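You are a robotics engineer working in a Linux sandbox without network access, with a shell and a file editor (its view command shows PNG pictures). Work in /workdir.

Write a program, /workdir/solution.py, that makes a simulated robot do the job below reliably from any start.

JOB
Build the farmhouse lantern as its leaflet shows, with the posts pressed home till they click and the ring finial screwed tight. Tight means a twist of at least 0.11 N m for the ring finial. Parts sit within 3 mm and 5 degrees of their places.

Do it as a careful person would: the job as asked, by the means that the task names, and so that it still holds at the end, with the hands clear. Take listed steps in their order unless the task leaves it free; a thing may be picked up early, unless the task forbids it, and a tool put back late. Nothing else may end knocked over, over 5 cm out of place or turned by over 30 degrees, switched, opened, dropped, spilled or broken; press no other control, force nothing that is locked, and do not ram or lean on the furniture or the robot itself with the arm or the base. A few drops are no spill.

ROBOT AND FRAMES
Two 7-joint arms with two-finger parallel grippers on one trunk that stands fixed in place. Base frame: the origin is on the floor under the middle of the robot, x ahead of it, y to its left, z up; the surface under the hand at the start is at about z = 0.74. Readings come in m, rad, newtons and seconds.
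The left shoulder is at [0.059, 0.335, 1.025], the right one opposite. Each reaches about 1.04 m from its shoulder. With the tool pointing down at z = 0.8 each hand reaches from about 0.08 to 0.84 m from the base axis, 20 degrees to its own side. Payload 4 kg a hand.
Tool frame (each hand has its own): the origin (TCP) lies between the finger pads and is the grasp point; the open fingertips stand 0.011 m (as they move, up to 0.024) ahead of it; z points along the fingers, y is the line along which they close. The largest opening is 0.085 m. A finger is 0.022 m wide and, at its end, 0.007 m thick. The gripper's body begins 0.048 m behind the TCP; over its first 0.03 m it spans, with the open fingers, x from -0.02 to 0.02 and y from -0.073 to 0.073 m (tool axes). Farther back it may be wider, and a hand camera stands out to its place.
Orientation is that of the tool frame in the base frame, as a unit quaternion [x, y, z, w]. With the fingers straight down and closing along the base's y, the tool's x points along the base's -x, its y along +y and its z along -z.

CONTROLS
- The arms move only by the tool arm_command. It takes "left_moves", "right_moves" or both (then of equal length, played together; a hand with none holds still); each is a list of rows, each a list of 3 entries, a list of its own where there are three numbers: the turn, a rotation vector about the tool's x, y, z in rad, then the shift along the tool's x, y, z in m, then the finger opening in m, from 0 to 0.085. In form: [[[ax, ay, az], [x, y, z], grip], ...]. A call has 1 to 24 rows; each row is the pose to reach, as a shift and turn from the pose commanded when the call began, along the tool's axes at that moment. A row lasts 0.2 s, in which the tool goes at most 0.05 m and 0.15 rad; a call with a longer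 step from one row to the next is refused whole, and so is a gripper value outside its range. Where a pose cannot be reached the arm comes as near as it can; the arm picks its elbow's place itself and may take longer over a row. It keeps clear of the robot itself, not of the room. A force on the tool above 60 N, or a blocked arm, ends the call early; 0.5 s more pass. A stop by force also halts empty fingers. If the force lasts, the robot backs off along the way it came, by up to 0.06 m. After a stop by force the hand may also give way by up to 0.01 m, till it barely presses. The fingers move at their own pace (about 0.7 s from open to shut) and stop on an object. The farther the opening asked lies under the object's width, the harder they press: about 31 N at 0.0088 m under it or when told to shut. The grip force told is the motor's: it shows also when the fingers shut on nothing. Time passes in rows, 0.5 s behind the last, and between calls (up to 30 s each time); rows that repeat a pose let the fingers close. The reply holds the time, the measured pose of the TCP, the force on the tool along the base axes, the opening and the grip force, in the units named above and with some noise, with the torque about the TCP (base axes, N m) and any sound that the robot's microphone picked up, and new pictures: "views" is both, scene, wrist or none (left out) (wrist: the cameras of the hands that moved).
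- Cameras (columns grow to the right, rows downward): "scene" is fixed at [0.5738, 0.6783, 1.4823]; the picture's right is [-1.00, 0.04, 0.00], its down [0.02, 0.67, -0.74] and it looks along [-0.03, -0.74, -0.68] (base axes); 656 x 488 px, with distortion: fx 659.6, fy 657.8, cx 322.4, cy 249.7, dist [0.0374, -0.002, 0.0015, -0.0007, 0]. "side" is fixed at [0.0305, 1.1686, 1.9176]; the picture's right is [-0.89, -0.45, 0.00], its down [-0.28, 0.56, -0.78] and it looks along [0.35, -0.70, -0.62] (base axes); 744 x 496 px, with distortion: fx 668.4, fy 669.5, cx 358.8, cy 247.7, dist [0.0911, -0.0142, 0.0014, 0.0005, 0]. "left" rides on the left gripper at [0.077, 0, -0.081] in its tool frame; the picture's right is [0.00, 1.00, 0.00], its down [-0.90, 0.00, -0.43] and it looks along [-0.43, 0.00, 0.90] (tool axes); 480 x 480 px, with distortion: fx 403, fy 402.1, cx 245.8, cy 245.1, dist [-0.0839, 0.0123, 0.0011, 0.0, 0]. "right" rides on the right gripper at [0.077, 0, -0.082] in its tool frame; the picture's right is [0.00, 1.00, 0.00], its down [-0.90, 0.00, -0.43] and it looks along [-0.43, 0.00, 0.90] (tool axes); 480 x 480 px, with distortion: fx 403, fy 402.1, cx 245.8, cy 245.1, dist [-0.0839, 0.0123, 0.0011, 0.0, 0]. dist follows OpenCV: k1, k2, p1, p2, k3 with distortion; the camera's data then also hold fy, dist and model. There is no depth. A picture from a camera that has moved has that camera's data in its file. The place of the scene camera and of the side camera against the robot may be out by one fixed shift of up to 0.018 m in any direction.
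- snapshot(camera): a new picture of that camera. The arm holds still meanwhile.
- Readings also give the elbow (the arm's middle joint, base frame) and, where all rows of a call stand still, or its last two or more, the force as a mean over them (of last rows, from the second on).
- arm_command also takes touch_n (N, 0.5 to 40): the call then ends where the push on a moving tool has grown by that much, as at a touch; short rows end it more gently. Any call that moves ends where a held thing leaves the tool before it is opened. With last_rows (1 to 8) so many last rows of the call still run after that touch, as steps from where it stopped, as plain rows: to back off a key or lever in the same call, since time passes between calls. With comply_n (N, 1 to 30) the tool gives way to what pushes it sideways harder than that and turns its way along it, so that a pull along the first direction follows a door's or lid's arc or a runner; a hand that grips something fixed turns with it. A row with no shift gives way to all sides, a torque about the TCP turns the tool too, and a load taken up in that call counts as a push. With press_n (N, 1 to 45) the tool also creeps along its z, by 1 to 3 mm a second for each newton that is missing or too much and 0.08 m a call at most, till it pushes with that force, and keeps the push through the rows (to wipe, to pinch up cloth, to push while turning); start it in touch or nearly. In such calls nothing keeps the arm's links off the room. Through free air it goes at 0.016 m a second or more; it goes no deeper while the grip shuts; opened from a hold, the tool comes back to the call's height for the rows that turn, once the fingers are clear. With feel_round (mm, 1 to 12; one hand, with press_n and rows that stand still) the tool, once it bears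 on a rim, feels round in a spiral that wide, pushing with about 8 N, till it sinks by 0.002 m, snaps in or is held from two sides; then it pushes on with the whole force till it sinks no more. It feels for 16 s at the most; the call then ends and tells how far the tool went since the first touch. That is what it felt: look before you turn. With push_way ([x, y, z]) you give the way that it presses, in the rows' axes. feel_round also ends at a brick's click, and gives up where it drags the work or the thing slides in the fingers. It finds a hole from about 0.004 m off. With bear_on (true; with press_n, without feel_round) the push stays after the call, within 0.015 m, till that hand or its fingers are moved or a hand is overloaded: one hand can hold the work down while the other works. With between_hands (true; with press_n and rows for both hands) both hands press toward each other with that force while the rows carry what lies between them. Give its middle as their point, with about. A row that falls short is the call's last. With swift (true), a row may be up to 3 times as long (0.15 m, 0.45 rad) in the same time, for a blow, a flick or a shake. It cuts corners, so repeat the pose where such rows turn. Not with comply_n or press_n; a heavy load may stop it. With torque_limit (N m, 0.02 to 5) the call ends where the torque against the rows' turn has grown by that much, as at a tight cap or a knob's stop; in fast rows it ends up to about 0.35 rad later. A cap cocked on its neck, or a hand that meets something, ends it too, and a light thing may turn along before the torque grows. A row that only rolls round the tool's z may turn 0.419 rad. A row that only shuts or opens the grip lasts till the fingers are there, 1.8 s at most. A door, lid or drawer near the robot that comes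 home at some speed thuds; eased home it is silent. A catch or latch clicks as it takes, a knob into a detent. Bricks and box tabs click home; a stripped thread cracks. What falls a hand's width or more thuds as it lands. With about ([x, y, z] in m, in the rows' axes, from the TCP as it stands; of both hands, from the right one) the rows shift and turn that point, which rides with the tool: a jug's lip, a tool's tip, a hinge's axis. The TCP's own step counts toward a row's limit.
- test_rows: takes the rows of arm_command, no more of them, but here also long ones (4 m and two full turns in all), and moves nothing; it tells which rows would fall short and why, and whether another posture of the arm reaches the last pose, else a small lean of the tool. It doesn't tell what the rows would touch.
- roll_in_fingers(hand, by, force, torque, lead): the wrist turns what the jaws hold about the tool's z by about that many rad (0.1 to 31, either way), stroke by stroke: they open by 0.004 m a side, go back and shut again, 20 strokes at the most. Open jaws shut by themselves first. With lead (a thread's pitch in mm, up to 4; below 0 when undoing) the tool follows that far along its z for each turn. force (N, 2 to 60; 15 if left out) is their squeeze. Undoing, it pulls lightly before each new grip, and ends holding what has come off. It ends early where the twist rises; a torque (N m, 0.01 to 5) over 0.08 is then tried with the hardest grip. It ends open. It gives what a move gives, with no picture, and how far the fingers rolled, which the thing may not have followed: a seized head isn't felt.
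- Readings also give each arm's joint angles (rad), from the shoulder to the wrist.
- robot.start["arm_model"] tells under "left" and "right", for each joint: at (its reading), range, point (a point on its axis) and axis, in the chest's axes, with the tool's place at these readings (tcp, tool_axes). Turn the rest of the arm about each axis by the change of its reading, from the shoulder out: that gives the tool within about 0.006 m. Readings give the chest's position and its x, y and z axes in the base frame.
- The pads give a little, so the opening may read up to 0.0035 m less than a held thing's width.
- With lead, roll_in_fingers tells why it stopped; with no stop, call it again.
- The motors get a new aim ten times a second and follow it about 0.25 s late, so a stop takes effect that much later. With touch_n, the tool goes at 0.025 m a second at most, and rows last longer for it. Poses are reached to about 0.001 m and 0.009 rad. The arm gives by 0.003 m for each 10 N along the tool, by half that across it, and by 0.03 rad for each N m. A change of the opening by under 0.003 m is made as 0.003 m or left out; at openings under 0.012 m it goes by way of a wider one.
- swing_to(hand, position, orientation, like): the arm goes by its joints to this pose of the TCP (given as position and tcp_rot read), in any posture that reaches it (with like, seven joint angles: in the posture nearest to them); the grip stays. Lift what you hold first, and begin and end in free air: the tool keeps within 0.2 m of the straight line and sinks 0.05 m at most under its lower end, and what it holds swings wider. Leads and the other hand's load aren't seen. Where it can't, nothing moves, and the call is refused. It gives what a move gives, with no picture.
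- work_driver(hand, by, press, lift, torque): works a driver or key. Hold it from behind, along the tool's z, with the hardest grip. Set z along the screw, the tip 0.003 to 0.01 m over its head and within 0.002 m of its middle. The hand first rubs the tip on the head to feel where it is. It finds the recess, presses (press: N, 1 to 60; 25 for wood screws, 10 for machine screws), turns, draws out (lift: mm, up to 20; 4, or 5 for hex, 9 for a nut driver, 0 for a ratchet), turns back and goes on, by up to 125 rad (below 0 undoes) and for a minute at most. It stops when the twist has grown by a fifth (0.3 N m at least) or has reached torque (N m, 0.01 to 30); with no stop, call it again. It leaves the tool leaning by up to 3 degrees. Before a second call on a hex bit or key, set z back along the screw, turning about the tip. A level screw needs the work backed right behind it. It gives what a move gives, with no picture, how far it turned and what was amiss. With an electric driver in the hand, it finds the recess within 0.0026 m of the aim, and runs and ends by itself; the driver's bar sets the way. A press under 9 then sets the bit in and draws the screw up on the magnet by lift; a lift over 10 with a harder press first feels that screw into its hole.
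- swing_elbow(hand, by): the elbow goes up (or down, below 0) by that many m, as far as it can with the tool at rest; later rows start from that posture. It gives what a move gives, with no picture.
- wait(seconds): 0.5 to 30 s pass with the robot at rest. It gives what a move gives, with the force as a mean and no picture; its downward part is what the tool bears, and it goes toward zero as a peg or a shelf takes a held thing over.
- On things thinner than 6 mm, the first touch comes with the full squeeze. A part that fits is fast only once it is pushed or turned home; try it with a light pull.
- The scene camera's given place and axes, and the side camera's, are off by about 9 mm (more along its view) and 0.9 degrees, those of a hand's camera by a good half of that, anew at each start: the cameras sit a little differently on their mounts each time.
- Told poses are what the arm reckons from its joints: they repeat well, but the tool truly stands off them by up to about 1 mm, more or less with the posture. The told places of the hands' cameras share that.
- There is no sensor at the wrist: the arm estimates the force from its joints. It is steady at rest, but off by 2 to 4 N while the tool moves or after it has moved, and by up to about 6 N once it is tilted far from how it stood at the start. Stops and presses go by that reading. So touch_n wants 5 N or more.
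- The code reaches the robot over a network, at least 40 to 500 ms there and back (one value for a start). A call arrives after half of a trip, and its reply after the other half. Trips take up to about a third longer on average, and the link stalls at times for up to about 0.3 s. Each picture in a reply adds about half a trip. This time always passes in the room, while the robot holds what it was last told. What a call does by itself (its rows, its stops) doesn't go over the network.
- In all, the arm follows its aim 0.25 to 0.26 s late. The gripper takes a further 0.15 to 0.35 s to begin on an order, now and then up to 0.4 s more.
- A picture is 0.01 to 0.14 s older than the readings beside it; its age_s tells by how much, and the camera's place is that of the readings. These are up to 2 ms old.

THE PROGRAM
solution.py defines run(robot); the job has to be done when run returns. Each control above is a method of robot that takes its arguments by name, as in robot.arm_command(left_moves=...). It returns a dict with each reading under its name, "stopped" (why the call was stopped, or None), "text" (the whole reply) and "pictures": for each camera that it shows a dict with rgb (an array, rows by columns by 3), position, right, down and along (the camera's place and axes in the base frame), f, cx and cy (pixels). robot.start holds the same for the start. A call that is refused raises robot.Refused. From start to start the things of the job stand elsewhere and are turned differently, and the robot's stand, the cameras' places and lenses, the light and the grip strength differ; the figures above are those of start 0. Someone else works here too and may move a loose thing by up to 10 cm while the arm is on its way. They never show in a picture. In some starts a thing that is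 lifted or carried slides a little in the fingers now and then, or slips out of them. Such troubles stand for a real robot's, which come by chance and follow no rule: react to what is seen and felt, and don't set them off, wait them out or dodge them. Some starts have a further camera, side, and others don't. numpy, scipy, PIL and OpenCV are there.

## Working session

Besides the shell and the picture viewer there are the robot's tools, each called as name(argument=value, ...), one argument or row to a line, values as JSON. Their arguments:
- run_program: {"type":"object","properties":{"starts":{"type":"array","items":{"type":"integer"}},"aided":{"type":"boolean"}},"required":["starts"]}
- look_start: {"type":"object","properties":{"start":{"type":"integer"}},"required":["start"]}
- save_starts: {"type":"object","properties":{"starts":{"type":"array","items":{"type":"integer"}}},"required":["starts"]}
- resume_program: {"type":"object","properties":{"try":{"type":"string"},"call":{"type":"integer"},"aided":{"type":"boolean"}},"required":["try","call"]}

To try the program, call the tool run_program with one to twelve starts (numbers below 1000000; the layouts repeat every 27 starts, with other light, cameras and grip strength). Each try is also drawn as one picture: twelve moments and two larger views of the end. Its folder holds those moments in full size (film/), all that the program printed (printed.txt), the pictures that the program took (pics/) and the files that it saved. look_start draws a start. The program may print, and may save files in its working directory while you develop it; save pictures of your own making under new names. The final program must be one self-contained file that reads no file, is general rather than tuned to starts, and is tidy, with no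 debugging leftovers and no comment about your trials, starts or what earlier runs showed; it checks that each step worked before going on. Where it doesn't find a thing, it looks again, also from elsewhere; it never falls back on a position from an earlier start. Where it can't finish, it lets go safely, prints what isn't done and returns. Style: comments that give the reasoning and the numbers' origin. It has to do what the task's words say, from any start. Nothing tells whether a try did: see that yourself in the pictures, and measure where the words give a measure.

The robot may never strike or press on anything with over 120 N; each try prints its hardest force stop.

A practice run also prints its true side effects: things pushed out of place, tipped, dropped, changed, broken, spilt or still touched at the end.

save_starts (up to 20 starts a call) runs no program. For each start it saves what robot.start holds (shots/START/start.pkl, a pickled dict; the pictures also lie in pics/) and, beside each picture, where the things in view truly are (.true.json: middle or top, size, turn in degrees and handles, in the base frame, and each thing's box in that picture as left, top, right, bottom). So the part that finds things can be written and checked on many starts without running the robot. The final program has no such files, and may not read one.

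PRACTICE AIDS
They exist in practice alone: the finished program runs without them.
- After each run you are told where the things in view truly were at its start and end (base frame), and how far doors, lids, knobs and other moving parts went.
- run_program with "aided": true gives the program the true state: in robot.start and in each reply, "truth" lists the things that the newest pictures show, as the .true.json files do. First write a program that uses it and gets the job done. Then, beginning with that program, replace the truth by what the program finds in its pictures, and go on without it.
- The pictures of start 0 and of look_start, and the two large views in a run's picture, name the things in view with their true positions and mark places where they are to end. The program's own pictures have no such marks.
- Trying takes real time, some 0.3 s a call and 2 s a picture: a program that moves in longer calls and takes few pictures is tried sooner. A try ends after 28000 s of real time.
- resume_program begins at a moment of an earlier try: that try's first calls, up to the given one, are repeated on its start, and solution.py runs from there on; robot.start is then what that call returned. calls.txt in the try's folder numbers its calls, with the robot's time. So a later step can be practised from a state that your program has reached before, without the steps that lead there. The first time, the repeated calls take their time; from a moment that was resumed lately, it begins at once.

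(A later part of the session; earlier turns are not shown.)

```bash
cd /workdir; cat src/d_arm.py src/e_find.py
```

```text
# ------------------------------------------------------------------------------------------
# The arms
# ------------------------------------------------------------------------------------------

WIDE_OPEN = 0.085


@lru_cache(maxsize=None)
def finger_solids(opening_mm):
    """Both fingers with their links, pads first, in the tool's frame (from side views of a hand)."""
    half, tip = opening_mm / 2, fingertip(opening_mm * MM) / MM
    knuckle, heel = (half + 7.5, tip - 44.5), (half + 25.5, tip - 51)
    crank = np.array([56.9, -65.2]) + np.array([5.2, -24.4]) * opening_mm / 85

    def link(half_x, side, *joints):
        return Solid([(x, side * (y + dy), z + dz) for x in (half_x, -half_x) for y, z in joints
                      for dy, dz, _ in circle(6, 0, count=6)])

    solids = [Solid(box(11, 3.5, tip - 37.5, tip, 0, side * (half + 3.5))) for side in (1, -1)]
    for side in (1, -1):
        solids += [Solid(box(10.5, 3, tip - 40, tip - 6, 0, side * (half + 10))), link(14, side, knuckle, heel),
                   link(19.5, side, knuckle, (13.2, -77.5)), link(14, side, heel, crank), link(19.5, side, crank, (30, -84))]
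    return solids


PALM = [Solid(box(20, 22, -60, -48), box(20, 42, -96, -75)),
        Solid(circle(39, -250, count=12), circle(39, -95, count=12)),
        Solid(box(15, 23, -117, -78, -40)),
        Solid([(x, y, z) for y in (15, -15) for x, z in ((37, -125), (37, -112), (64, -90), (89, -79), (100, -101), (75, -115))]),
        Solid(box(26, 47, -163, -134, 56))]


def hand_solids(opening):
    return finger_solids(int(round(opening / MM))) + PALM


def tool_pose(place, yaw, lean):
    """Fingers down, the camera on the side that yaw points to, the fingers tipped that way by lean."""
    return upright(place, yaw) @ turn(X * np.pi) @ turn(Y * lean)


class Arm:
    """The geometry of one arm: a ball joint at the shoulder, an elbow and a ball joint at the
    wrist. The real one has offsets of some mm, which is near enough to choose postures by."""

    GIRTH = 0.05
    SWIVELS = np.array([0, 25, -20]) * DEG   # the elbow, outward from straight above

    def __init__(self, start, name):
        model = start["arm_model"][name]
        joints = np.array(model["point"] + [model["tcp"]])
        self.side = 1 if name == "left" else -1
        self.shoulder = np.array(start["chest position"]) + [joints[0, 0], joints[0, 1], joints[1, 2]]
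        self.upper, self.fore, self.wrist = norm(np.diff(joints[1::2], axis=0))
        # The last 6 mm of the full stretch take the elbow through 15 degrees; it lags there.
        self.reach = self.upper + self.fore - 0.007
        self.limits = np.array(model["range"])[:, 1]
        self.signs = np.array([-1, 1, 1, 1, 1, 1, 1] if name == "left" else [1, 1, -1, 1, -1, 1, -1])
        self.links = [[Solid(circle(self.GIRTH / MM, -40, count=8), circle(self.GIRTH / MM, length / MM + 40, count=8))]
                      for length in (self.upper, self.fore, 0.03)]
        # Out of the other hand's way, and above all that can stand on the table.
        self.parked = self.postures(tool_pose((0.36, self.side * 0.41, 1.1), self.side * 15 * DEG, 10 * DEG)[None, None])[0][0, 0]

    def forward(self, joints):
        """For rows of joint angles: the places of shoulder, elbow and wrist, and the tool's pose."""
        t = np.atleast_2d(joints) * self.signs
        upper = Rotation.from_euler("ZY", t[:, :2])
        fore = upper * Rotation.from_euler("ZY", t[:, 2:4])
        hand = fore * Rotation.from_euler("ZYZ", t[:, 4:] + [0, 0, np.pi])
        elbow = self.shoulder + upper.apply(Z) * self.upper
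        wrist = elbow + fore.apply(Z) * self.fore
        tools = np.tile(np.eye(4), (len(t), 1, 1))
        tools[:, :3, :3], tools[:, :3, 3] = hand.as_matrix(), wrist + hand.apply(Z) * self.wrist
        return np.stack([np.broadcast_to(self.shoulder, elbow.shape), elbow, wrist], 1), tools

    def backward(self, tools, swivel, flip):
        """Joint angles for tool poses, and how far the wrist is from the shoulder."""
        span = tools[:, :3, 3] - tools[:, :3, 2] * self.wrist - self.shoulder
        stretch, along = norm(span), unit(span)
        ahead = np.minimum((self.upper ** 2 - self.fore ** 2 + stretch ** 2) / (2 * stretch), self.upper - 1e-5)[:, None]
        above = unit(Z - along * along[:, 2:])
        outward = np.cross(above, along) * self.side
        elbow = ahead * along + np.sqrt(self.upper ** 2 - ahead ** 2) * (np.cos(swivel) * above + np.sin(swivel) * outward)
        back = np.where((elbow[:, :2] * along[:, :2]).sum(1) < 0, -1, 1)
        first = np.c_[heading(elbow * back[:, None]), back * np.arccos(unit(elbow)[:, 2])]
        upper = Rotation.from_euler("ZY", first)
        f = upper.inv().apply(unit(span - elbow))
        second = np.c_[heading(f), np.arccos(np.clip(f[:, 2], -1, 1))]
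        M = (upper * Rotation.from_euler("ZY", second)).inv().as_matrix() @ tools[:, :3, :3]
        third = np.c_[heading(M[:, :, 2] * flip), flip * np.arccos(np.clip(M[:, 2, 2], -1, 1)),
                      np.arctan2(-flip * M[:, 2, 1], flip * M[:, 2, 0])]
        return np.c_[first, second, third] * self.signs, stretch

    def strain(self, joints, stretch):
        """How awkward postures are. Near a joint's end, at full stretch and where two axes line
        up, straight moves make the elbow wander off or fall short."""
        q = np.abs(joints)
        cost = ((q[:, 2] / 1.2) ** 2 + (q[:, 4] / 1.8) ** 2 + (q[:, 6] / 2.1) ** 4 + (q[:, 5] / 1.9) ** 8
                + 3 * np.exp(-(q[:, 5] / 0.3) ** 2) + 0.7 * np.exp(-(q[:, 1] / 0.15) ** 2)
                + (np.maximum(stretch - self.reach + 0.04, 0) / 0.028) ** 2)
        return np.where((q > self.limits - 0.12).any(1) | (stretch > self.reach + 1e-4), np.inf, cost)

    def postures(self, tools):
        """For rows of tool poses that lie on a short way each: the least awkward joint angles that
        follow the way, and their strain (inf: out of reach)."""
        count, stops = tools.shape[:2]
        ways = [self.backward(tools.reshape(-1, 4, 4), swivel, flip) for swivel in self.SWIVELS for flip in (1, -1)]
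        joints = np.array([way[0] for way in ways]).reshape(-1, count, stops, 7)
        costs = np.array([self.strain(*way) for way in ways]).reshape(-1, count, stops).max(2)
        costs = np.where(np.ptp(joints, axis=2).max(2) < 1, costs, np.inf) + np.repeat(np.abs(self.SWIVELS), 2)[:, None]
        best = costs.argmin(0), np.arange(count)
        return joints[best], costs[best]

    def following(self, tool, joints):
        """The joint angles that a straight move from this posture to a pose nearby ends in, or None."""
        (shoulder, elbow, wrist), = self.forward(joints)[0]
        along = unit(wrist - shoulder)
        above = unit(Z - along * along[2])
        swivel = np.arctan2((elbow - shoulder) @ np.cross(above, along) * self.side, (elbow - shoulder) @ above)
        ways = [self.backward(tool[None], swivel, flip) for flip in (1, -1)]
        q, stretch = min(ways, key=lambda way: norm(way[0][0] - joints))
        return q[0] if np.isfinite(self.strain(q, stretch)[0]) and np.abs(q[0] - joints).max() < 1.2 else None

    def eased(self, tools, pivots, most):
        """Tool poses, leant about points toward the shoulder as far as the arm's reach asks for."""
        wrists = tools[..., :3, 3] - tools[..., :3, 2] * self.wrist
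        span = wrists - self.shoulder
        axis = np.cross(span, wrists - pivots)
        lean = np.clip(1.08 * (norm(span) - self.reach + 0.5 * MM) * norm(span) / np.maximum(norm(axis), 1e-6), 0, most)
        R = Rotation.from_rotvec((unit(axis) * lean[..., None]).reshape(-1, 3)).as_matrix().reshape(tools.shape[:-2] + (3, 3))
        leant = tools.copy()
        leant[..., :3, 3] -= pivots
        leant[..., :3, :] = R @ leant[..., :3, :]
        leant[..., :3, 3] += pivots
        return leant

    def balls(self, places, tool):
        """Centres of balls that fill the arm from above the shoulder to the hand."""
        stops = np.vstack([places, backed(tool, self.wrist - 0.06)[:3, 3]])
        return np.vstack([np.linspace(a, b, n) for a, b, n in zip(stops, stops[1:], (9, 7, 2))])[2:]

    def limbs(self, joints, tool, opening, padding=0.0):
        """The bodies of the arm and the hand in a posture."""
        stops = np.vstack([self.forward(joints)[0][0], tool[:3, 3]])
        return [Body(hand_solids(opening), tool, padding)] + [
            Body(link, shift(a) @ swing(Z, b - a), padding) for link, a, b in zip(self.links, stops, stops[1:])]


class Robot:
    """The line to the robot: the newest readings, and what the microphone has picked up."""

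    def __init__(self, robot):
        self.robot, self.readings, self.clicks = robot, robot.start, 0
        self.hands = Hand(self, "left"), Hand(self, "right")

    def call(self, control, **arguments):
        try:
            reply = getattr(self.robot, control)(**arguments)
        except self.robot.Refused as refusal:
            raise Mishap(f"{control} was refused: {refusal}") from refusal
        if "left_position" in reply:
            self.readings = reply
        heard = [line for line in reply["text"].splitlines() if line.startswith("heard")]
        self.clicks += any("snap" in line or "click" in line for line in heard)
        return reply


class Hand(Arm):
    """One arm as it stands, with its camera, and the ways to move it."""

    def __init__(self, line, name):
        start = line.readings
        super().__init__(start, name)
        self.line, self.name = line, name
        self.order = WIDE_OPEN
        self.load = None
        self.lens = start["pictures"][name]
        self.told_mount = inv(self.T) @ camera_pose(self.lens)
        self.mount = self.told_mount
        self.note_aim(None)

    def reading(self, what):
        return np.array(self.line.readings[f"{self.name}_{what}"])

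    @property
    def T(self):
        return pose(Rotation.from_quat(self.reading("tcp_rot")).as_matrix(), self.reading("position"))

    @property
    def joints(self):
        return self.reading("joint angles")

    @property
    def opening(self):
        return float(self.reading("opening"))

    @property
    def other(self):
        return next(hand for hand in self.line.hands if hand is not self)

    def bodies(self, padding=0.0):
        return self.limbs(self.joints, self.T, self.opening, padding)

    def view(self, picture):
        """The camera's axes are told to one more decimal than the tool's, so they give the turn."""
        tool = pose(camera_pose(picture)[:3, :3] @ self.told_mount[:3, :3].T, self.T[:3, 3])
        view = View(picture, [tool, self.mount], [Body(finger_solids(int(round(self.opening / MM))), tool)] + self.other.bodies())
        view.hand = self
        return view

    def aimed(self, target, distance, yaw, lean):
        """The tool pose from which the camera looks straight at a point."""
        T = tool_pose((0, 0, 0), yaw, lean)
        return shift(target - apply(T @ self.mount, distance * Z)) @ T

    def look(self):
        return self.view(self.line.call("snapshot", camera=self.name)["pictures"][self.name])

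    def outcome(self, reply):
        """True if the move ended at the touch or the twist that was asked for; other stops raise."""
        stopped = reply["stopped"] or ""
        if stopped and "asked" not in stopped:
            raise Mishap(stopped)
        if self.load and self.opening < self.load.width - 4.5 * MM:
            raise Mishap(f"the {self.load.kind.name} has slipped out")
        return bool(stopped)

    def play(self, poses, **options):
        """Go through these poses, one a row. True if that ended at a touch or a twist asked for."""
        for first in range(0, len(poses), 24):
            these = poses[first:first + 24]
            steps = [to_six(inv(self.aim) @ T) for T in these]
            rows = [[step[:3].tolist(), step[3:].tolist(), self.order] for step in steps]
            reply = self.line.call("arm_command", **{f"{self.name}_moves": rows}, **options)
            self.note_aim(None if reply["stopped"] or "press_n" in options else these[-1], norm(steps[-1][3:]) > 1 * MM)
            if self.outcome(reply):
                return True
        return False

    def note_aim(self, asked, moved=True):
        """Rows count from the commanded pose, which isn't told. The joints move in steps of 0.1
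        degrees, so each move lands about 0.4 mm off it by chance. Undoing the last such error
        would only add it to the next; the mean over several moves tells the commanded pose."""
        distance, angle = (np.inf, np.inf) if asked is None else apart(asked, self.T)
        if distance > 2 * MM or angle > 0.6 * DEG:
            self.aim, self.landings = self.T, 1
        else:
            self.landings = min(self.landings + moved, 6)
            self.aim = between(asked, self.T, moved / self.landings)

    def glide(self, *stops, step=0.02, turn_step=0.08, **options):
        """Straight lines through these poses, so far and so much round in each row."""
        poses = [self.aim]
        for stop in stops:
            start = poses[-1]
            distance, angle = apart(start, stop)
            count = max(1, int(np.ceil(max(distance / step, angle / turn_step))))
            poses += [between(start, stop, (k + 1) / count) for k in range(count)]
        return self.play(poses[1:], **options)

    def grip(self, opening):
        if abs(opening - self.order) > 1e-4:
            self.order = float(np.clip(opening, 0.0, WIDE_OPEN))
            self.play([self.aim])

    def swing_to(self, T, joints):
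        quaternion = Rotation.from_matrix(T[:3, :3]).as_quat()
        reply = self.line.call("swing_to", hand=self.name, position=T[:3, 3].tolist(), orientation=quaternion.tolist(), like=joints.tolist())
        self.note_aim(None)
        self.outcome(reply)


def camera_pose(picture):
    u, _, v = np.linalg.svd(np.c_[picture["right"], picture["down"], picture["along"]])
    return pose(u @ v, picture["position"])


# ------------------------------------------------------------------------------------------
# Finding parts by their colour and their silhouette
# ------------------------------------------------------------------------------------------

def ramp(x, zero, one):
    return np.clip((x - zero) / (one - zero), 0, 1)


def colours(view):
    """How white, black and green each pixel is, from 0 to 1. Hue and brightness are taken as
    logarithms against the wooden board in the same picture, which cancels the camera's cast
    and exposure. Against the board the table is 0.65 less warm and the white parts 0.35 less."""
    r, g, b = np.log(view.image + 6).transpose(2, 0, 1)
    warm, red, light = r - b, r - g, (r + g + b) / 3
    lit = light > np.percentile(light, 90) - 0.9
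    wood = lit & (warm > 0.33) & (red > 0.1)
    ground = wood | (lit & (warm < -0.08))
    green = ramp(g - np.maximum(r, b), 0.0, 0.1) * ramp(g - (r + b) / 2, 0.1, 0.18)
    warm = warm - (np.median(warm[wood]) if wood.mean() > 0.03 else 0.48)
    red = red - (np.median(red[wood]) if wood.mean() > 0.03 else 0.17)
    light = light - np.median(light[ground] if ground.mean() > 0.05 else light[lit])
    no_wood, no_table = ramp(red, -0.035, -0.075), ramp(warm, -0.56, -0.47)
    # Black faces that mirror the lamps are nearly as bright as the table in the shade.
    black = np.maximum(ramp(light, -0.85, -1.15), no_wood * ramp(light, -0.42 + 0.15 * no_table, -0.62 + 0.15 * no_table))
    white = no_wood * no_table * ramp(light, -0.8, -0.55)
    return {"white": white * (1 - green), "black": black * (1 - green), "green": green}


def silhouette(view, solids, T, size, corner=(0, 0), scale=1.0):
    """A mask of the pixels that solids cover, in a window of the picture at some scale."""
    mask = np.zeros((size[1], size[0]), np.uint8)
    points = apply(inv(view.T) @ T, np.vstack([solid.corners for solid in solids]))
    pixels = np.round(((view.pixels(points) + 0.5 - corner) * scale - 0.5) * 8).astype(np.int32)
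    first = 0
    for solid in solids:
        these = slice(first, first + len(solid.corners))
        first = these.stop
        if points[these, 2].max() > 0.01:
            cv2.fillConvexPoly(mask, cv2.convexHull(pixels[these]), 1, cv2.LINE_8, 3)
    return mask


def grown(mask, by):
    return cv2.dilate(mask, cv2.getStructuringElement(cv2.MORPH_ELLIPSE, (2 * by + 1, 2 * by + 1)))


class Scan:
    """What one view says about a colour: +1 where it shows, -1 where it doesn't, and 0 where
    the robot or a body that is accounted for may hide it."""

    GRAIN = 1.5 * MM   # the size of a pixel at which silhouettes are compared

    def __init__(self, view, colour, bodies):
        if not hasattr(view, "colours"):
            view.colours = colours(view)
        self.view = view
        covered = sum(silhouette(view, body.solids, body.T, view.size) for body in view.screens + list(bodies))
        self.known = 1 - grown((covered + np.zeros(view.size[::-1], np.uint8) > 0).astype(np.uint8), 2).astype(np.float32)
        self.signs = (2 * view.colours[colour] - 1).astype(np.float32) * self.known

    def window(self, image, corner, size, scale):
        M = np.array([[1, 0, corner[0] * scale], [0, 1, corner[1] * scale]]) / scale + [[0, 0, 0.5 / scale - 0.5]] * 2
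        return cv2.warpAffine(image, M, tuple(size), flags=cv2.INTER_LINEAR | cv2.WARP_INVERSE_MAP)

    def template(self, shape, T):
        """Weights that sum to 1/2 inside the silhouette and to -1/2 in a band round it."""
        points = apply(inv(self.view.T) @ T, shape.corners)
        pixels = self.view.pixels(points)
        if points[:, 2].min() < 0.03 or (pixels.max(0) < 0).any() or (pixels.min(0) > self.view.size).any():
            return None
        scale = min(1.0, points[:, 2].mean() / self.view.focal[0] / self.GRAIN)
        corner = pixels.min(0) - 6 / scale
        size = (np.ptp(pixels, axis=0) * scale + 12).astype(int)
        inner = silhouette(self.view, shape.solids, T, size, corner, scale)
        band = grown(inner, 4) - grown(inner, 1)
        return (inner / inner.sum() - band / band.sum()).astype(np.float32) / 2, corner, size, scale

    def verdict(self, shape, T):
        """How well the silhouette fits (1 at best), and the share of it that could be seen."""
        made = self.template(shape, T)
        if made is None:
            return 0.0, 0.0
        weights, *frame = made
        return float((weights * self.window(self.signs, *frame)).sum()), float((np.abs(weights) * self.window(self.known, *frame)).sum())

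    def slide(self, shape, T, reach):
        """The best score within reach of a pose, sliding on the level, and the pose that has it."""
        made = self.template(shape, T)
        if made is None:
            return 0.0, T
        weights, corner, size, scale = made
        rim = int(reach / self.GRAIN)
        area = self.window(self.signs, corner - rim / scale, size + 2 * rim, scale)
        _, score, _, best = cv2.minMaxLoc(cv2.matchTemplate(area, weights, cv2.TM_CCORR))
        middle = apply(T, shape.middle)
        moved = self.view.on_plane(self.view.project(middle) + (np.array(best) - rim) / scale, middle[2])[0]
        return score, shift(moved - middle) @ T

    def promising(self, shape, T, reach):
        """Whether there is enough of the colour near a pose to make up half the silhouette."""
        made = self.template(shape, T)
        if made is None:
            return False
        weights, corner, size, scale = made
        rim = int(reach / self.GRAIN) + (size.max() - size) // 2
        return (self.window(self.signs, corner - rim / scale, size + 2 * rim, scale) > 0).sum() > 0.45 * (weights > 0).sum()


def verdict(scans, shape, T):
    """The silhouette's fit over several views. What is less than 0.8 in sight loses in proportion."""
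    scores, shares = np.array([scan.verdict(shape, T) for scan in scans]).T
    return float(scores @ shares / max(shares @ shares, 0.8 * shares.max(), 1e-6)), float(shares.max())
```

```bash
cd /workdir; cat src/f_scene.py src/g_plan.py
```

```text
# ------------------------------------------------------------------------------------------
# What is known of the table
# ------------------------------------------------------------------------------------------

class Part:
    """One part. Its pose is kept relative to its host: the hand that holds it, the base that it
    is fitted to, or nothing while it lies loose."""

    def __init__(self, kind, T):
        self.kind, self.host, self.local = kind, None, T
        self.width = 0.0

    @property
    def T(self):
        return self.local if self.host is None else self.host.T @ self.local

    @property
    def middle(self):
        return apply(self.T, self.kind.shape.middle)

    def pass_to(self, host):
        self.local = self.T if host is None else inv(host.T) @ self.T
        self.host = host

    def body(self):
        return Body(self.kind.shape.solids, self.T)


def board_shape():
    """Origin: the middle of the top face. Its rear edge merges with the leaflet's foot."""
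    s = Shape()
    s.solid(box(165, 420, -9, 0))
    s.edge((-165, -420, 0), (-165, 420, 0), Z, -X)
    for side in (1, -1):
        s.edge((-165, side * 420, 0), (165, side * 420, 0), Z, side * Y)
    return s


BOARD = board_shape()
# Round the board: the table, the leaflet on its stand behind it, and the wall to its right.
TABLE = [Solid(box(520, 900, -60, -9))]
LEAFLET = [Solid(box(100, 215, -9, -3, 268), box(15, 215, 250, 260, 353))]
WALL = [Solid(box(1000, 50, -100, 1500, 0, -660))]
TRUNK = [Solid(box(200, 450, 0, 900))]
UNSEEN = [Solid(box(330, 700, 0, 160))]   # as high as a post in its rack
# The racks hold posts and panels by their lowest 16 mm, and the disc lies on a block.
STANDS = {POST: [Solid(box(18, 18, -16, 0))], PANEL: [Solid(box(12, 55, 0, 15))], DISC: [Solid(box(14, 14, -8, 0))]}
LIFTED = {POST: 4 * MM, DISC: 8 * MM}
KIT = [(FRAME, 1), (ROOF, 1), (WREATH, 1), (CANDLE, 1), (PANEL, 4), (POST, 4), (HOLDER, 1), (DISC, 1), (FINIAL, 1)]


def shaken(view, turn_sigma=0.08 * DEG, shift_sigma=0.6 * MM):
    """A view's chain with the error of the arm's told pose as an unknown."""
    return [view.chain[0], Unknown(np.eye(4), turn_sigma, shift_sigma)] + view.chain[1:]


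class Scene:
    SURE = 0.55   # silhouettes of parts in place score 0.7 to 1, chance fits up to about 0.45
    CELL = 0.05

    def __init__(self, table_height):
        self.board = shift(0.6, 0, table_height + 9 * MM)
        self.base = None
        self.parts, self.stands = [], []
        self.wary, self.last_seen, self.base_in_doubt = True, None, False

    def loose(self, kind=None):
        return [p for p in self.parts if p.host is None and p is not self.base and kind in (None, p.kind)]

    def fitted(self, *kinds):
        return [p for p in self.parts if p.host is self.base and p.kind in kinds]

    def missing(self):
        return [kind for kind, count in KIT if sum(p.kind is kind for p in self.parts) < count]

    def others(self, *but):
        return [p.body() for p in self.parts if p not in but]

    def obstacles(self, *but):
        """All that a hand has to keep off. While a part is missing it may be anywhere on the table."""
        return ([Body(p.kind.shape.solids, p.T, 2 * MM if p.host is None else 0) for p in self.parts if p not in but]
                + [Body(TABLE + BOARD.solids, self.board), Body(LEAFLET, self.board, 8 * MM), Body(WALL, self.board, 20 * MM),
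                   Body(TRUNK, np.eye(4))] + self.stands + [Body(UNSEEN, self.board)] * self.wary)

    def scans(self, views, kind, *but):
        known = self.others(*but) + ([Body(LEAFLET, self.board)] if self.base else [])
        return [Scan(view, kind.colour, known) for view in views]

    def resting(self, kind, T):
        """The pose, moved up or down to lie on the board or the table."""
        corners = apply(T, kind.shape.corners)
        on_board = (np.abs(apply(inv(self.board), corners)[:, :2]) < BOARD.corners.max(0)[:2]).all(1) | (self.base is None)
        lift = (self.board[2, 3] - np.where(on_board, 0, 9 * MM) - corners[:, 2]).max()
        return raised(T, lift + (LIFTED.get(kind, 0) if tilt_of(T) < 0.3 else 0))

    def guesses(self, kind, scans, rests, centre, radius):
        """Where the silhouettes of a kind fit the views best, over all places and turns."""
        shape, found = kind.shape, []
        steps = np.arange(-radius, radius + 1e-6, self.CELL)
        cells = [centre + [x, y, 0] for x in steps for y in steps if 0.25 < centre[0] + x < self.board[0, 3] + 0.35]
        for rest in rests:
            lying = rest @ shift(-shape.middle)
            period = 2 * np.pi if tilt_of(rest) > 0.3 else 2 * np.pi / kind.turns if kind.turns else 1e-3
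            # Turn in steps that move the outermost point by 5 mm.
            count = int(np.ceil(period * norm(apply(lying, shape.corners)[:, :2]).max() / (5 * MM)))
            for cell in cells:
                first = self.resting(kind, upright(cell) @ lying)
                for scan in scans:
                    if scan.promising(shape, first, 0.6 * self.CELL):
                        turned = [turn_about(cell, Z * period * k / count) @ first for k in range(count)]
                        found += sorted((scan.slide(shape, T, 0.6 * self.CELL) for T in turned), key=lambda f: -f[0])[:2]
        distinct = []
        for score, T in sorted(found, key=lambda f: -f[0]):
            if score > 0.25 and all(not self.alike(kind, T, other) for other in distinct):
                distinct.append(T)
        return distinct

    @staticmethod
    def alike(kind, A, B, distance=8 * MM, angle=20 * DEG):
        return norm(apply(A, kind.shape.middle) - apply(B, kind.shape.middle)) < distance and apart(kind.nearest(A, B), B)[1] < angle

    def fitting(self, kind, T, views, others, spread, lean):
        """Fit a loose part's edges, starting from a guess. Returns its pose and the agreement."""
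        middle = apply(T, kind.shape.middle)
        moved = Unknown(shift(middle), [lean, lean, 10 * DEG], [spread, spread, 0.7 * MM + lean * 0.02])
        chain = [moved, shift(-middle) @ T]
        sights = [Sight(view, kind.shape, backwards(shaken(view)) + chain, others) for view in views]
        sights = [sight for sight in sights if len(sight.samples) > 10]
        if not sights:
            return T, 0.0
        first = np.clip(max(1.2 * spread * s.view.focal[0] / norm(s.view.T[:3, 3] - middle) for s in sights), 4, 20)
        fit(sights, np.geomspace(first, 1.5, 8))
        return product(chain), agreement(sights, 1.5)

    def refine(self, kind, T, views, but=(), spread=5 * MM):
        """The best fit near a guess. Most parts lie flat, so a fit that is free to tilt has to be
        clearly better. Edges that run side by side can trap a fit, so a poor one starts anew."""
        others, middle = self.others(*but), apply(T, kind.shape.middle)
        best = self.fitting(kind, T, views, others, spread, spread * 1.2 * DEG / MM)
        down = min((rest[2, :3] for rest in kind.rests), key=lambda up: angle_between(T[:3, :3] @ up, Z))
        flat = self.resting(kind, turn_about(middle, rotvec(swing(T[:3, :3] @ down, Z))) @ T)
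        if apart(flat, T)[1] < 12 * DEG and abs(apply(flat, kind.shape.middle) - middle)[2] < 8 * MM:
            bonus = 0.06
            for step in ((0, 0, 0), X, -X, Y, -Y):
                again = self.fitting(kind, shift(np.multiply(step, 4 * MM)) @ flat, views, others, min(spread, 3 * MM), 0.2 * DEG)
                if again[1] + bonus > best[1]:
                    best, bonus = again, -0.02
                if best[1] > 0.85:
                    break
        return best

    def gone(self, part, view):
        """Whether a view shows plainly that a part is not where it was."""
        score, share = verdict(self.scans([view], part.kind, part), part.kind.shape, part.T)
        return share > 0.6 and score < 0.2 and self.fitting(part.kind, part.T, [view], self.others(part), 2 * MM, 2 * DEG)[1] < 0.35

    def seek(self, kind, views, count=1, centre=None, radius=0.65, fallen=False, but=()):
        """The poses of up to so many parts of a kind that the views show and nothing accounts for."""
        rests = kind.rests if fallen or kind is FINIAL else kind.rests[:1]
        scans = self.scans(views, kind, *but)
        centre = self.board[:3, 3] if centre is None else centre
        judged = []
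        for T in self.guesses(kind, scans, rests, centre, radius)[:2 * count + 3]:
            T, edges = self.refine(kind, self.resting(kind, T), views, but)
            score, _ = verdict(scans, kind.shape, T)
            if score > self.SURE and edges > 0.35:
                judged.append((score + edges, T))
        found = []
        for _, T in sorted(judged, key=lambda j: -j[0]):
            if all(Room([Body(kind.shape.solids, other)]).gap(kind.shape.solids, T, MM) > -MM for other in found):
                found.append(T)
        return found[:count]

    def take_stock(self, views, fallen=False):
        """Add the parts that are missing and that the views show. Large ones go first, so that
        their pixels are accounted for before the small ones are looked for."""
        for kind, count in KIT:
            lacking = count - sum(p.kind is kind for p in self.parts)
            if lacking:
                self.parts += [Part(kind, T) for T in self.seek(kind, views, lacking, fallen=fallen)]

    def levelled(self, T):
        """A pose of the base, set flat on the board, with its x axis the one that points ahead."""
        return upright([*T[:2, 3], self.board[2, 3] + 24 * MM], wrap(yaw_of(T), np.pi / 2))

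    def calibrate(self, views):
        """Fit the base and both cameras' mounts together. Each view alone would let a mount's
        error pass for a shift of the base; views from several sides tell the two apart."""
        base = Unknown(self.levelled(self.base.T), [0.05 * DEG, 0.05 * DEG, 3 * DEG], [10 * MM, 10 * MM, 3 * MM])
        mounts = {view.hand: Unknown(view.hand.mount, 0.6 * DEG, 6 * MM) for view in views}
        for view in views:
            view.chain[1] = mounts[view.hand]
        sights = [Sight(view, BASE.shape, backwards(shaken(view, 0.03 * DEG, 0.3 * MM)) + [base]) for view in views]
        fit(sights, (20, 16, 12, 8, 6, 4, 3, 2, 2, 1.5))
        for view in views:
            view.hand.mount = view.chain[1] = mounts[view.hand].T
        self.base.local = base.T
        return agreement(sights)

    def find_board(self, views):
        """The base stands near the middle of the board, squared to it."""
        board = Unknown(upright(self.base.T[:3, 3] - 24 * MM * Z, wrap(yaw_of(self.base.T), np.pi / 2)) @ shift(20 * MM * X),
                        [1e-4, 1e-4, 3 * DEG], [20 * MM, 20 * MM, 1e-4])
        fit([Sight(view, BOARD, backwards(shaken(view)) + [board]) for view in views], (25, 18, 12, 8, 5, 3, 2))
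        self.board = board.T


# ------------------------------------------------------------------------------------------
# Choosing ways and grasps
# ------------------------------------------------------------------------------------------

CLEAR = 25 * MM   # swings begin and end this far from everything: the arm's model is good to 6 mm


class Way:
    """A straight way from a tight place into the clear, and the least gap of the hand along it."""

    def __init__(self, tools, joints, gap):
        self.tools, self.joints, self.gap = tools, joints, gap


class Space:
    """The room as one hand finds it, with a given opening and perhaps a load (solids, and their
    pose in the tool's frame)."""

    LEVERS = np.array([1.0, 1.0, 0.75, 0.75, 0.45, 0.45, 0.15])   # how far a joint's radian moves things

    def __init__(self, hand, room, opening, load=None):
        self.hand, self.room, self.solids, self.load = hand, room, hand_solids(opening), load

    def gaps(self, tool, places, enough=CLEAR):
        """The gap of the robot's own parts, and that of the load too. The arm keeps 15 mm more."""
        arm = self.room.distances(self.hand.balls(places, tool)).min() - self.hand.GIRTH - 15 * MM
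        own = self.room.gap(self.solids, tool, min(arm, enough))
        return own, self.room.gap(self.load.solids, tool @ self.load.T, own) if self.load else own

    def gap(self, tool, joints):
        return self.gaps(tool, self.hand.forward(joints)[0][0])[1]

    def way_out(self, tool, joints, direction, pivot=None, least=0.0, worst=0.0):
        """The way along a direction till all is clear, at least so far. None if the arm can't
        follow it or the hand's gap falls under worst."""
        steps = np.arange(0, 0.3, 8 * MM)[:, None] * direction
        tools = np.array([shift(step) @ tool for step in steps])
        tools = self.hand.eased(tools, steps + (tool[:3, 3] if pivot is None else pivot), 25 * DEG)
        tightest = CLEAR
        for k, T in enumerate(tools):
            joints = self.hand.following(T, joints)
            if joints is None:
                return None
            own, both = self.gaps(T, self.hand.forward(joints)[0][0])
            tightest = min(tightest, own)
            if tightest < worst:
                return None
            if both >= CLEAR and norm(steps[k]) >= least:
                return Way(list(tools[:k + 1]), joints, tightest)
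        return None

    def free(self, start, goal, margin):
        """Whether a swing is clear, and direct enough for swing_to to make it as one."""
        places, tools = self.hand.forward(np.linspace(start, goal, int(np.abs(goal - start) @ self.LEVERS / 0.01) + 2))
        path = tools[:, :3, 3]
        chord = path[-1] - path[0]
        nearest = path[0] + np.clip((path - path[0]) @ chord / (chord @ chord + 1e-9), 0, 1)[:, None] * chord
        if norm(path - nearest).max() > 0.16 or path[:, 2].min() < min(path[0, 2], path[-1, 2]) - 0.035:
            return False
        # Nothing on the hand moves faster than the corners of a box round it and its load.
        corners = np.einsum("nij,kj->nki", tools[:, :3, :3], box(0.1, 0.1, -0.3, 0.15)) + path[:, None]
        gone = np.r_[0, np.cumsum(norm(np.diff(corners, axis=0)).max(1))]
        k = 0
        while k < len(tools):
            gap = self.gaps(tools[k], places[k], 0.07)[1]
            if gap < margin:
                return False
            k = max(k + 1, np.searchsorted(gone, gone[k] + gap - margin + 6 * MM) - 1)
        return True

    def route(self, start, goal):
        """The postures to swing through, by way of raised and drawn-in ones where need be, or None."""
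        first, last = (self.gap(self.hand.forward(q)[1][0], q) for q in (start, goal))
        if last < 14 * MM:
            return None
        margin = min(15 * MM, first - 5 * MM, last - 5 * MM)
        if self.free(start, goal, margin):
            return [goal]
        ends = np.array([start, (start + goal) / 2, goal])
        lifts = [(0, -up, 0, bend, 0, 0, 0) for up, bend in ((0.15, 0.08), (0.35, 0.1), (0.6, 0.2), (0.5, 0.6))]
        chance = np.random.default_rng(0).normal((0, -0.3, 0, 0.2, 0, 0, 0), (0.2, 0.15, 0.1, 0.2, 0.2, 0.3, 0.2), (8, 7))
        vias = [self.hand.parked, *(ends[:, None] + np.vstack([lifts, chance])).reshape(-1, 7)]
        for q, tool in zip(ends, self.hand.forward(ends)[1]):
            vias += [self.hand.following(self.hand.eased(raised(tool, up), tool[:3, 3] + up * Z, 30 * DEG), q) for up in (0.06, 0.12, 0.2)]
        stops = [start, goal] + [q for q in vias if q is not None and (np.abs(q) < self.hand.limits - 0.05).all() and q[3] > 0.25
                                 and self.gap(self.hand.forward(q)[1][0], q) >= CLEAR]

        def effort(i, j):
            return (i != j) * (1 + np.abs(stops[i] - stops[j]).max())

        queue, reached = [(0.0, 0.0, [0])], set()
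        while queue:
            _, spent, path = heapq.heappop(queue)
            here = path[-1]
            if here in reached or (here and not self.free(stops[path[-2]], stops[here], margin)):
                continue
            if here == 1:
                return [stops[k] for k in path[1:]]
            reached.add(here)
            for k in set(range(len(stops))) - reached:
                heapq.heappush(queue, (spent + effort(here, k) + effort(k, 1), spent + effort(here, k), path + [k]))
        return None


class Stance:
    """A hand at a part: the part's pose T (turned to suit the grasp), the opening of the empty
    fingers, the way back along them, and the way up with the part."""

    def __init__(self, T, opening, back, up, cost):
        self.T, self.opening, self.back, self.up, self.cost = T, opening, back, up, cost


class Site:
    """A place where a hand is to take or leave a part, which is to go straight up or down for so far."""

    SLACKS = ((10 * MM, 0.0), (6 * MM, 0.3), (3.5 * MM, 1.0))   # between pad and part, and the cost of so little

    def __init__(self, hand, kind, grasps, T, straight, bodies):
        self.hand, self.kind, self.grasps, self.poses = hand, kind, grasps, T @ kind.spins
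        self.without, self.within = Room(bodies), Room(bodies + [Body(kind.shape.solids, T)])
        self.pivot = apply(T, kind.feet.mean(0))
        self.tools = self.poses[None] @ np.array([grasp.T for grasp in grasps])[:, None]
        ways = np.stack([self.tools, raised(self.tools, straight)], 2)
        # At full stretch, up to 3 degrees of lean fit into the play of a rack or a groove.
        leant = hand.eased(ways, self.pivot + np.outer([0, straight], Z), 3 * DEG)
        joints, strains = hand.postures(leant.reshape(-1, 2, 4, 4))
        self.joints = joints[:, 0].reshape(len(grasps), -1, 7)
        self.strains = strains.reshape(len(grasps), -1) + 2 * np.abs(leant - ways).max((2, 3, 4)) / DEG
        self.chosen = {}

    def appraise(self, g, s):
        grasp, tool, joints = self.grasps[g], self.tools[g, s], self.joints[g, s]
        load = Body(self.kind.shape.solids, inv(grasp.T))
        if Space(self.hand, self.without, grasp.width).gap(tool, joints) < 0.8 * MM:
            return None
        options = []
        for slack, cost in self.SLACKS:
            opening = min(grasp.width + 2 * slack, WIDE_OPEN)
            gap = Space(self.hand, self.within, opening).gap(tool, joints)
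            options += [(cost + tightness(gap), opening)] * bool(gap > 0.8 * MM)
        for cost, opening in sorted(options):
            back = Space(self.hand, self.within, opening).way_out(tool, joints, -tool[:3, 2], least=70 * MM, worst=0.8 * MM)
            if back:
                up = Space(self.hand, self.without, grasp.width, load).way_out(tool, joints, Z, self.pivot, worst=0.8 * MM)
                return up and Stance(self.poses[s], opening, back, up, self.strains[g, s] + cost + tightness(up.gap))
        return None

    def best(self, g):
        """A good stance for a grasp. None costs less than its strain, which ends the search."""
        if g not in self.chosen:
            best = None
            for tried, s in enumerate(np.argsort(self.strains[g])):
                if self.strains[g, s] >= (best.cost - 0.1 * tried if best else np.inf):
                    break
                stance = self.appraise(g, s)
                if stance and (best is None or stance.cost < best.cost):
                    best = stance
            self.chosen[g] = best
        return self.chosen[g]


def tightness(gap):
    """Poses of parts are good to about 1 mm, so gaps begin to matter at 4 mm."""
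    return (max(4 * MM - gap, 0) / (2 * MM)) ** 2


class Plan:
    """Which hand takes which part how, and how it leaves it."""

    def __init__(self, hand, part, grasp, take, leave):
        self.hand, self.part, self.grasp, self.take, self.leave = hand, part, grasp, take, leave


def best_plan(scene, hands, parts, goals, straight):
    """The cheapest plan to bring one of these parts to one of these poses, or None."""
    kind, choices = parts[0].kind, []
    for hand in hands:
        ends = [Site(hand, kind, kind.grasps, goal, straight, scene.obstacles(*parts[:len(parts) == 1])) for goal in goals]
        for part in parts:
            origin = Site(hand, kind, kind.grasps, part.T, 20 * MM, scene.obstacles(part))
            # A hand that reaches across the lantern is in the other's way.
            crossing = 2.0 * ((part.T[1, 3] - scene.base.T[1, 3]) * hand.side < -0.08)
            choices += [(crossing + grasp.cost, origin.strains[g].min() + end.strains[g].min(), g, part, origin, end)
                        for end in ends for g, grasp in enumerate(kind.grasps)]
    best, least = None, np.inf
    for cost, strain, g, part, origin, end in sorted(choices, key=lambda choice: choice[0] + choice[1]):
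        if cost + strain >= least - 0.2:
            break
        take = origin.best(g)
        leave = take and end.best(g)
        if leave and cost + take.cost + leave.cost < least:
            best, least = Plan(origin.hand, part, kind.grasps[g], take, leave), cost + take.cost + leave.cost
    return best
```

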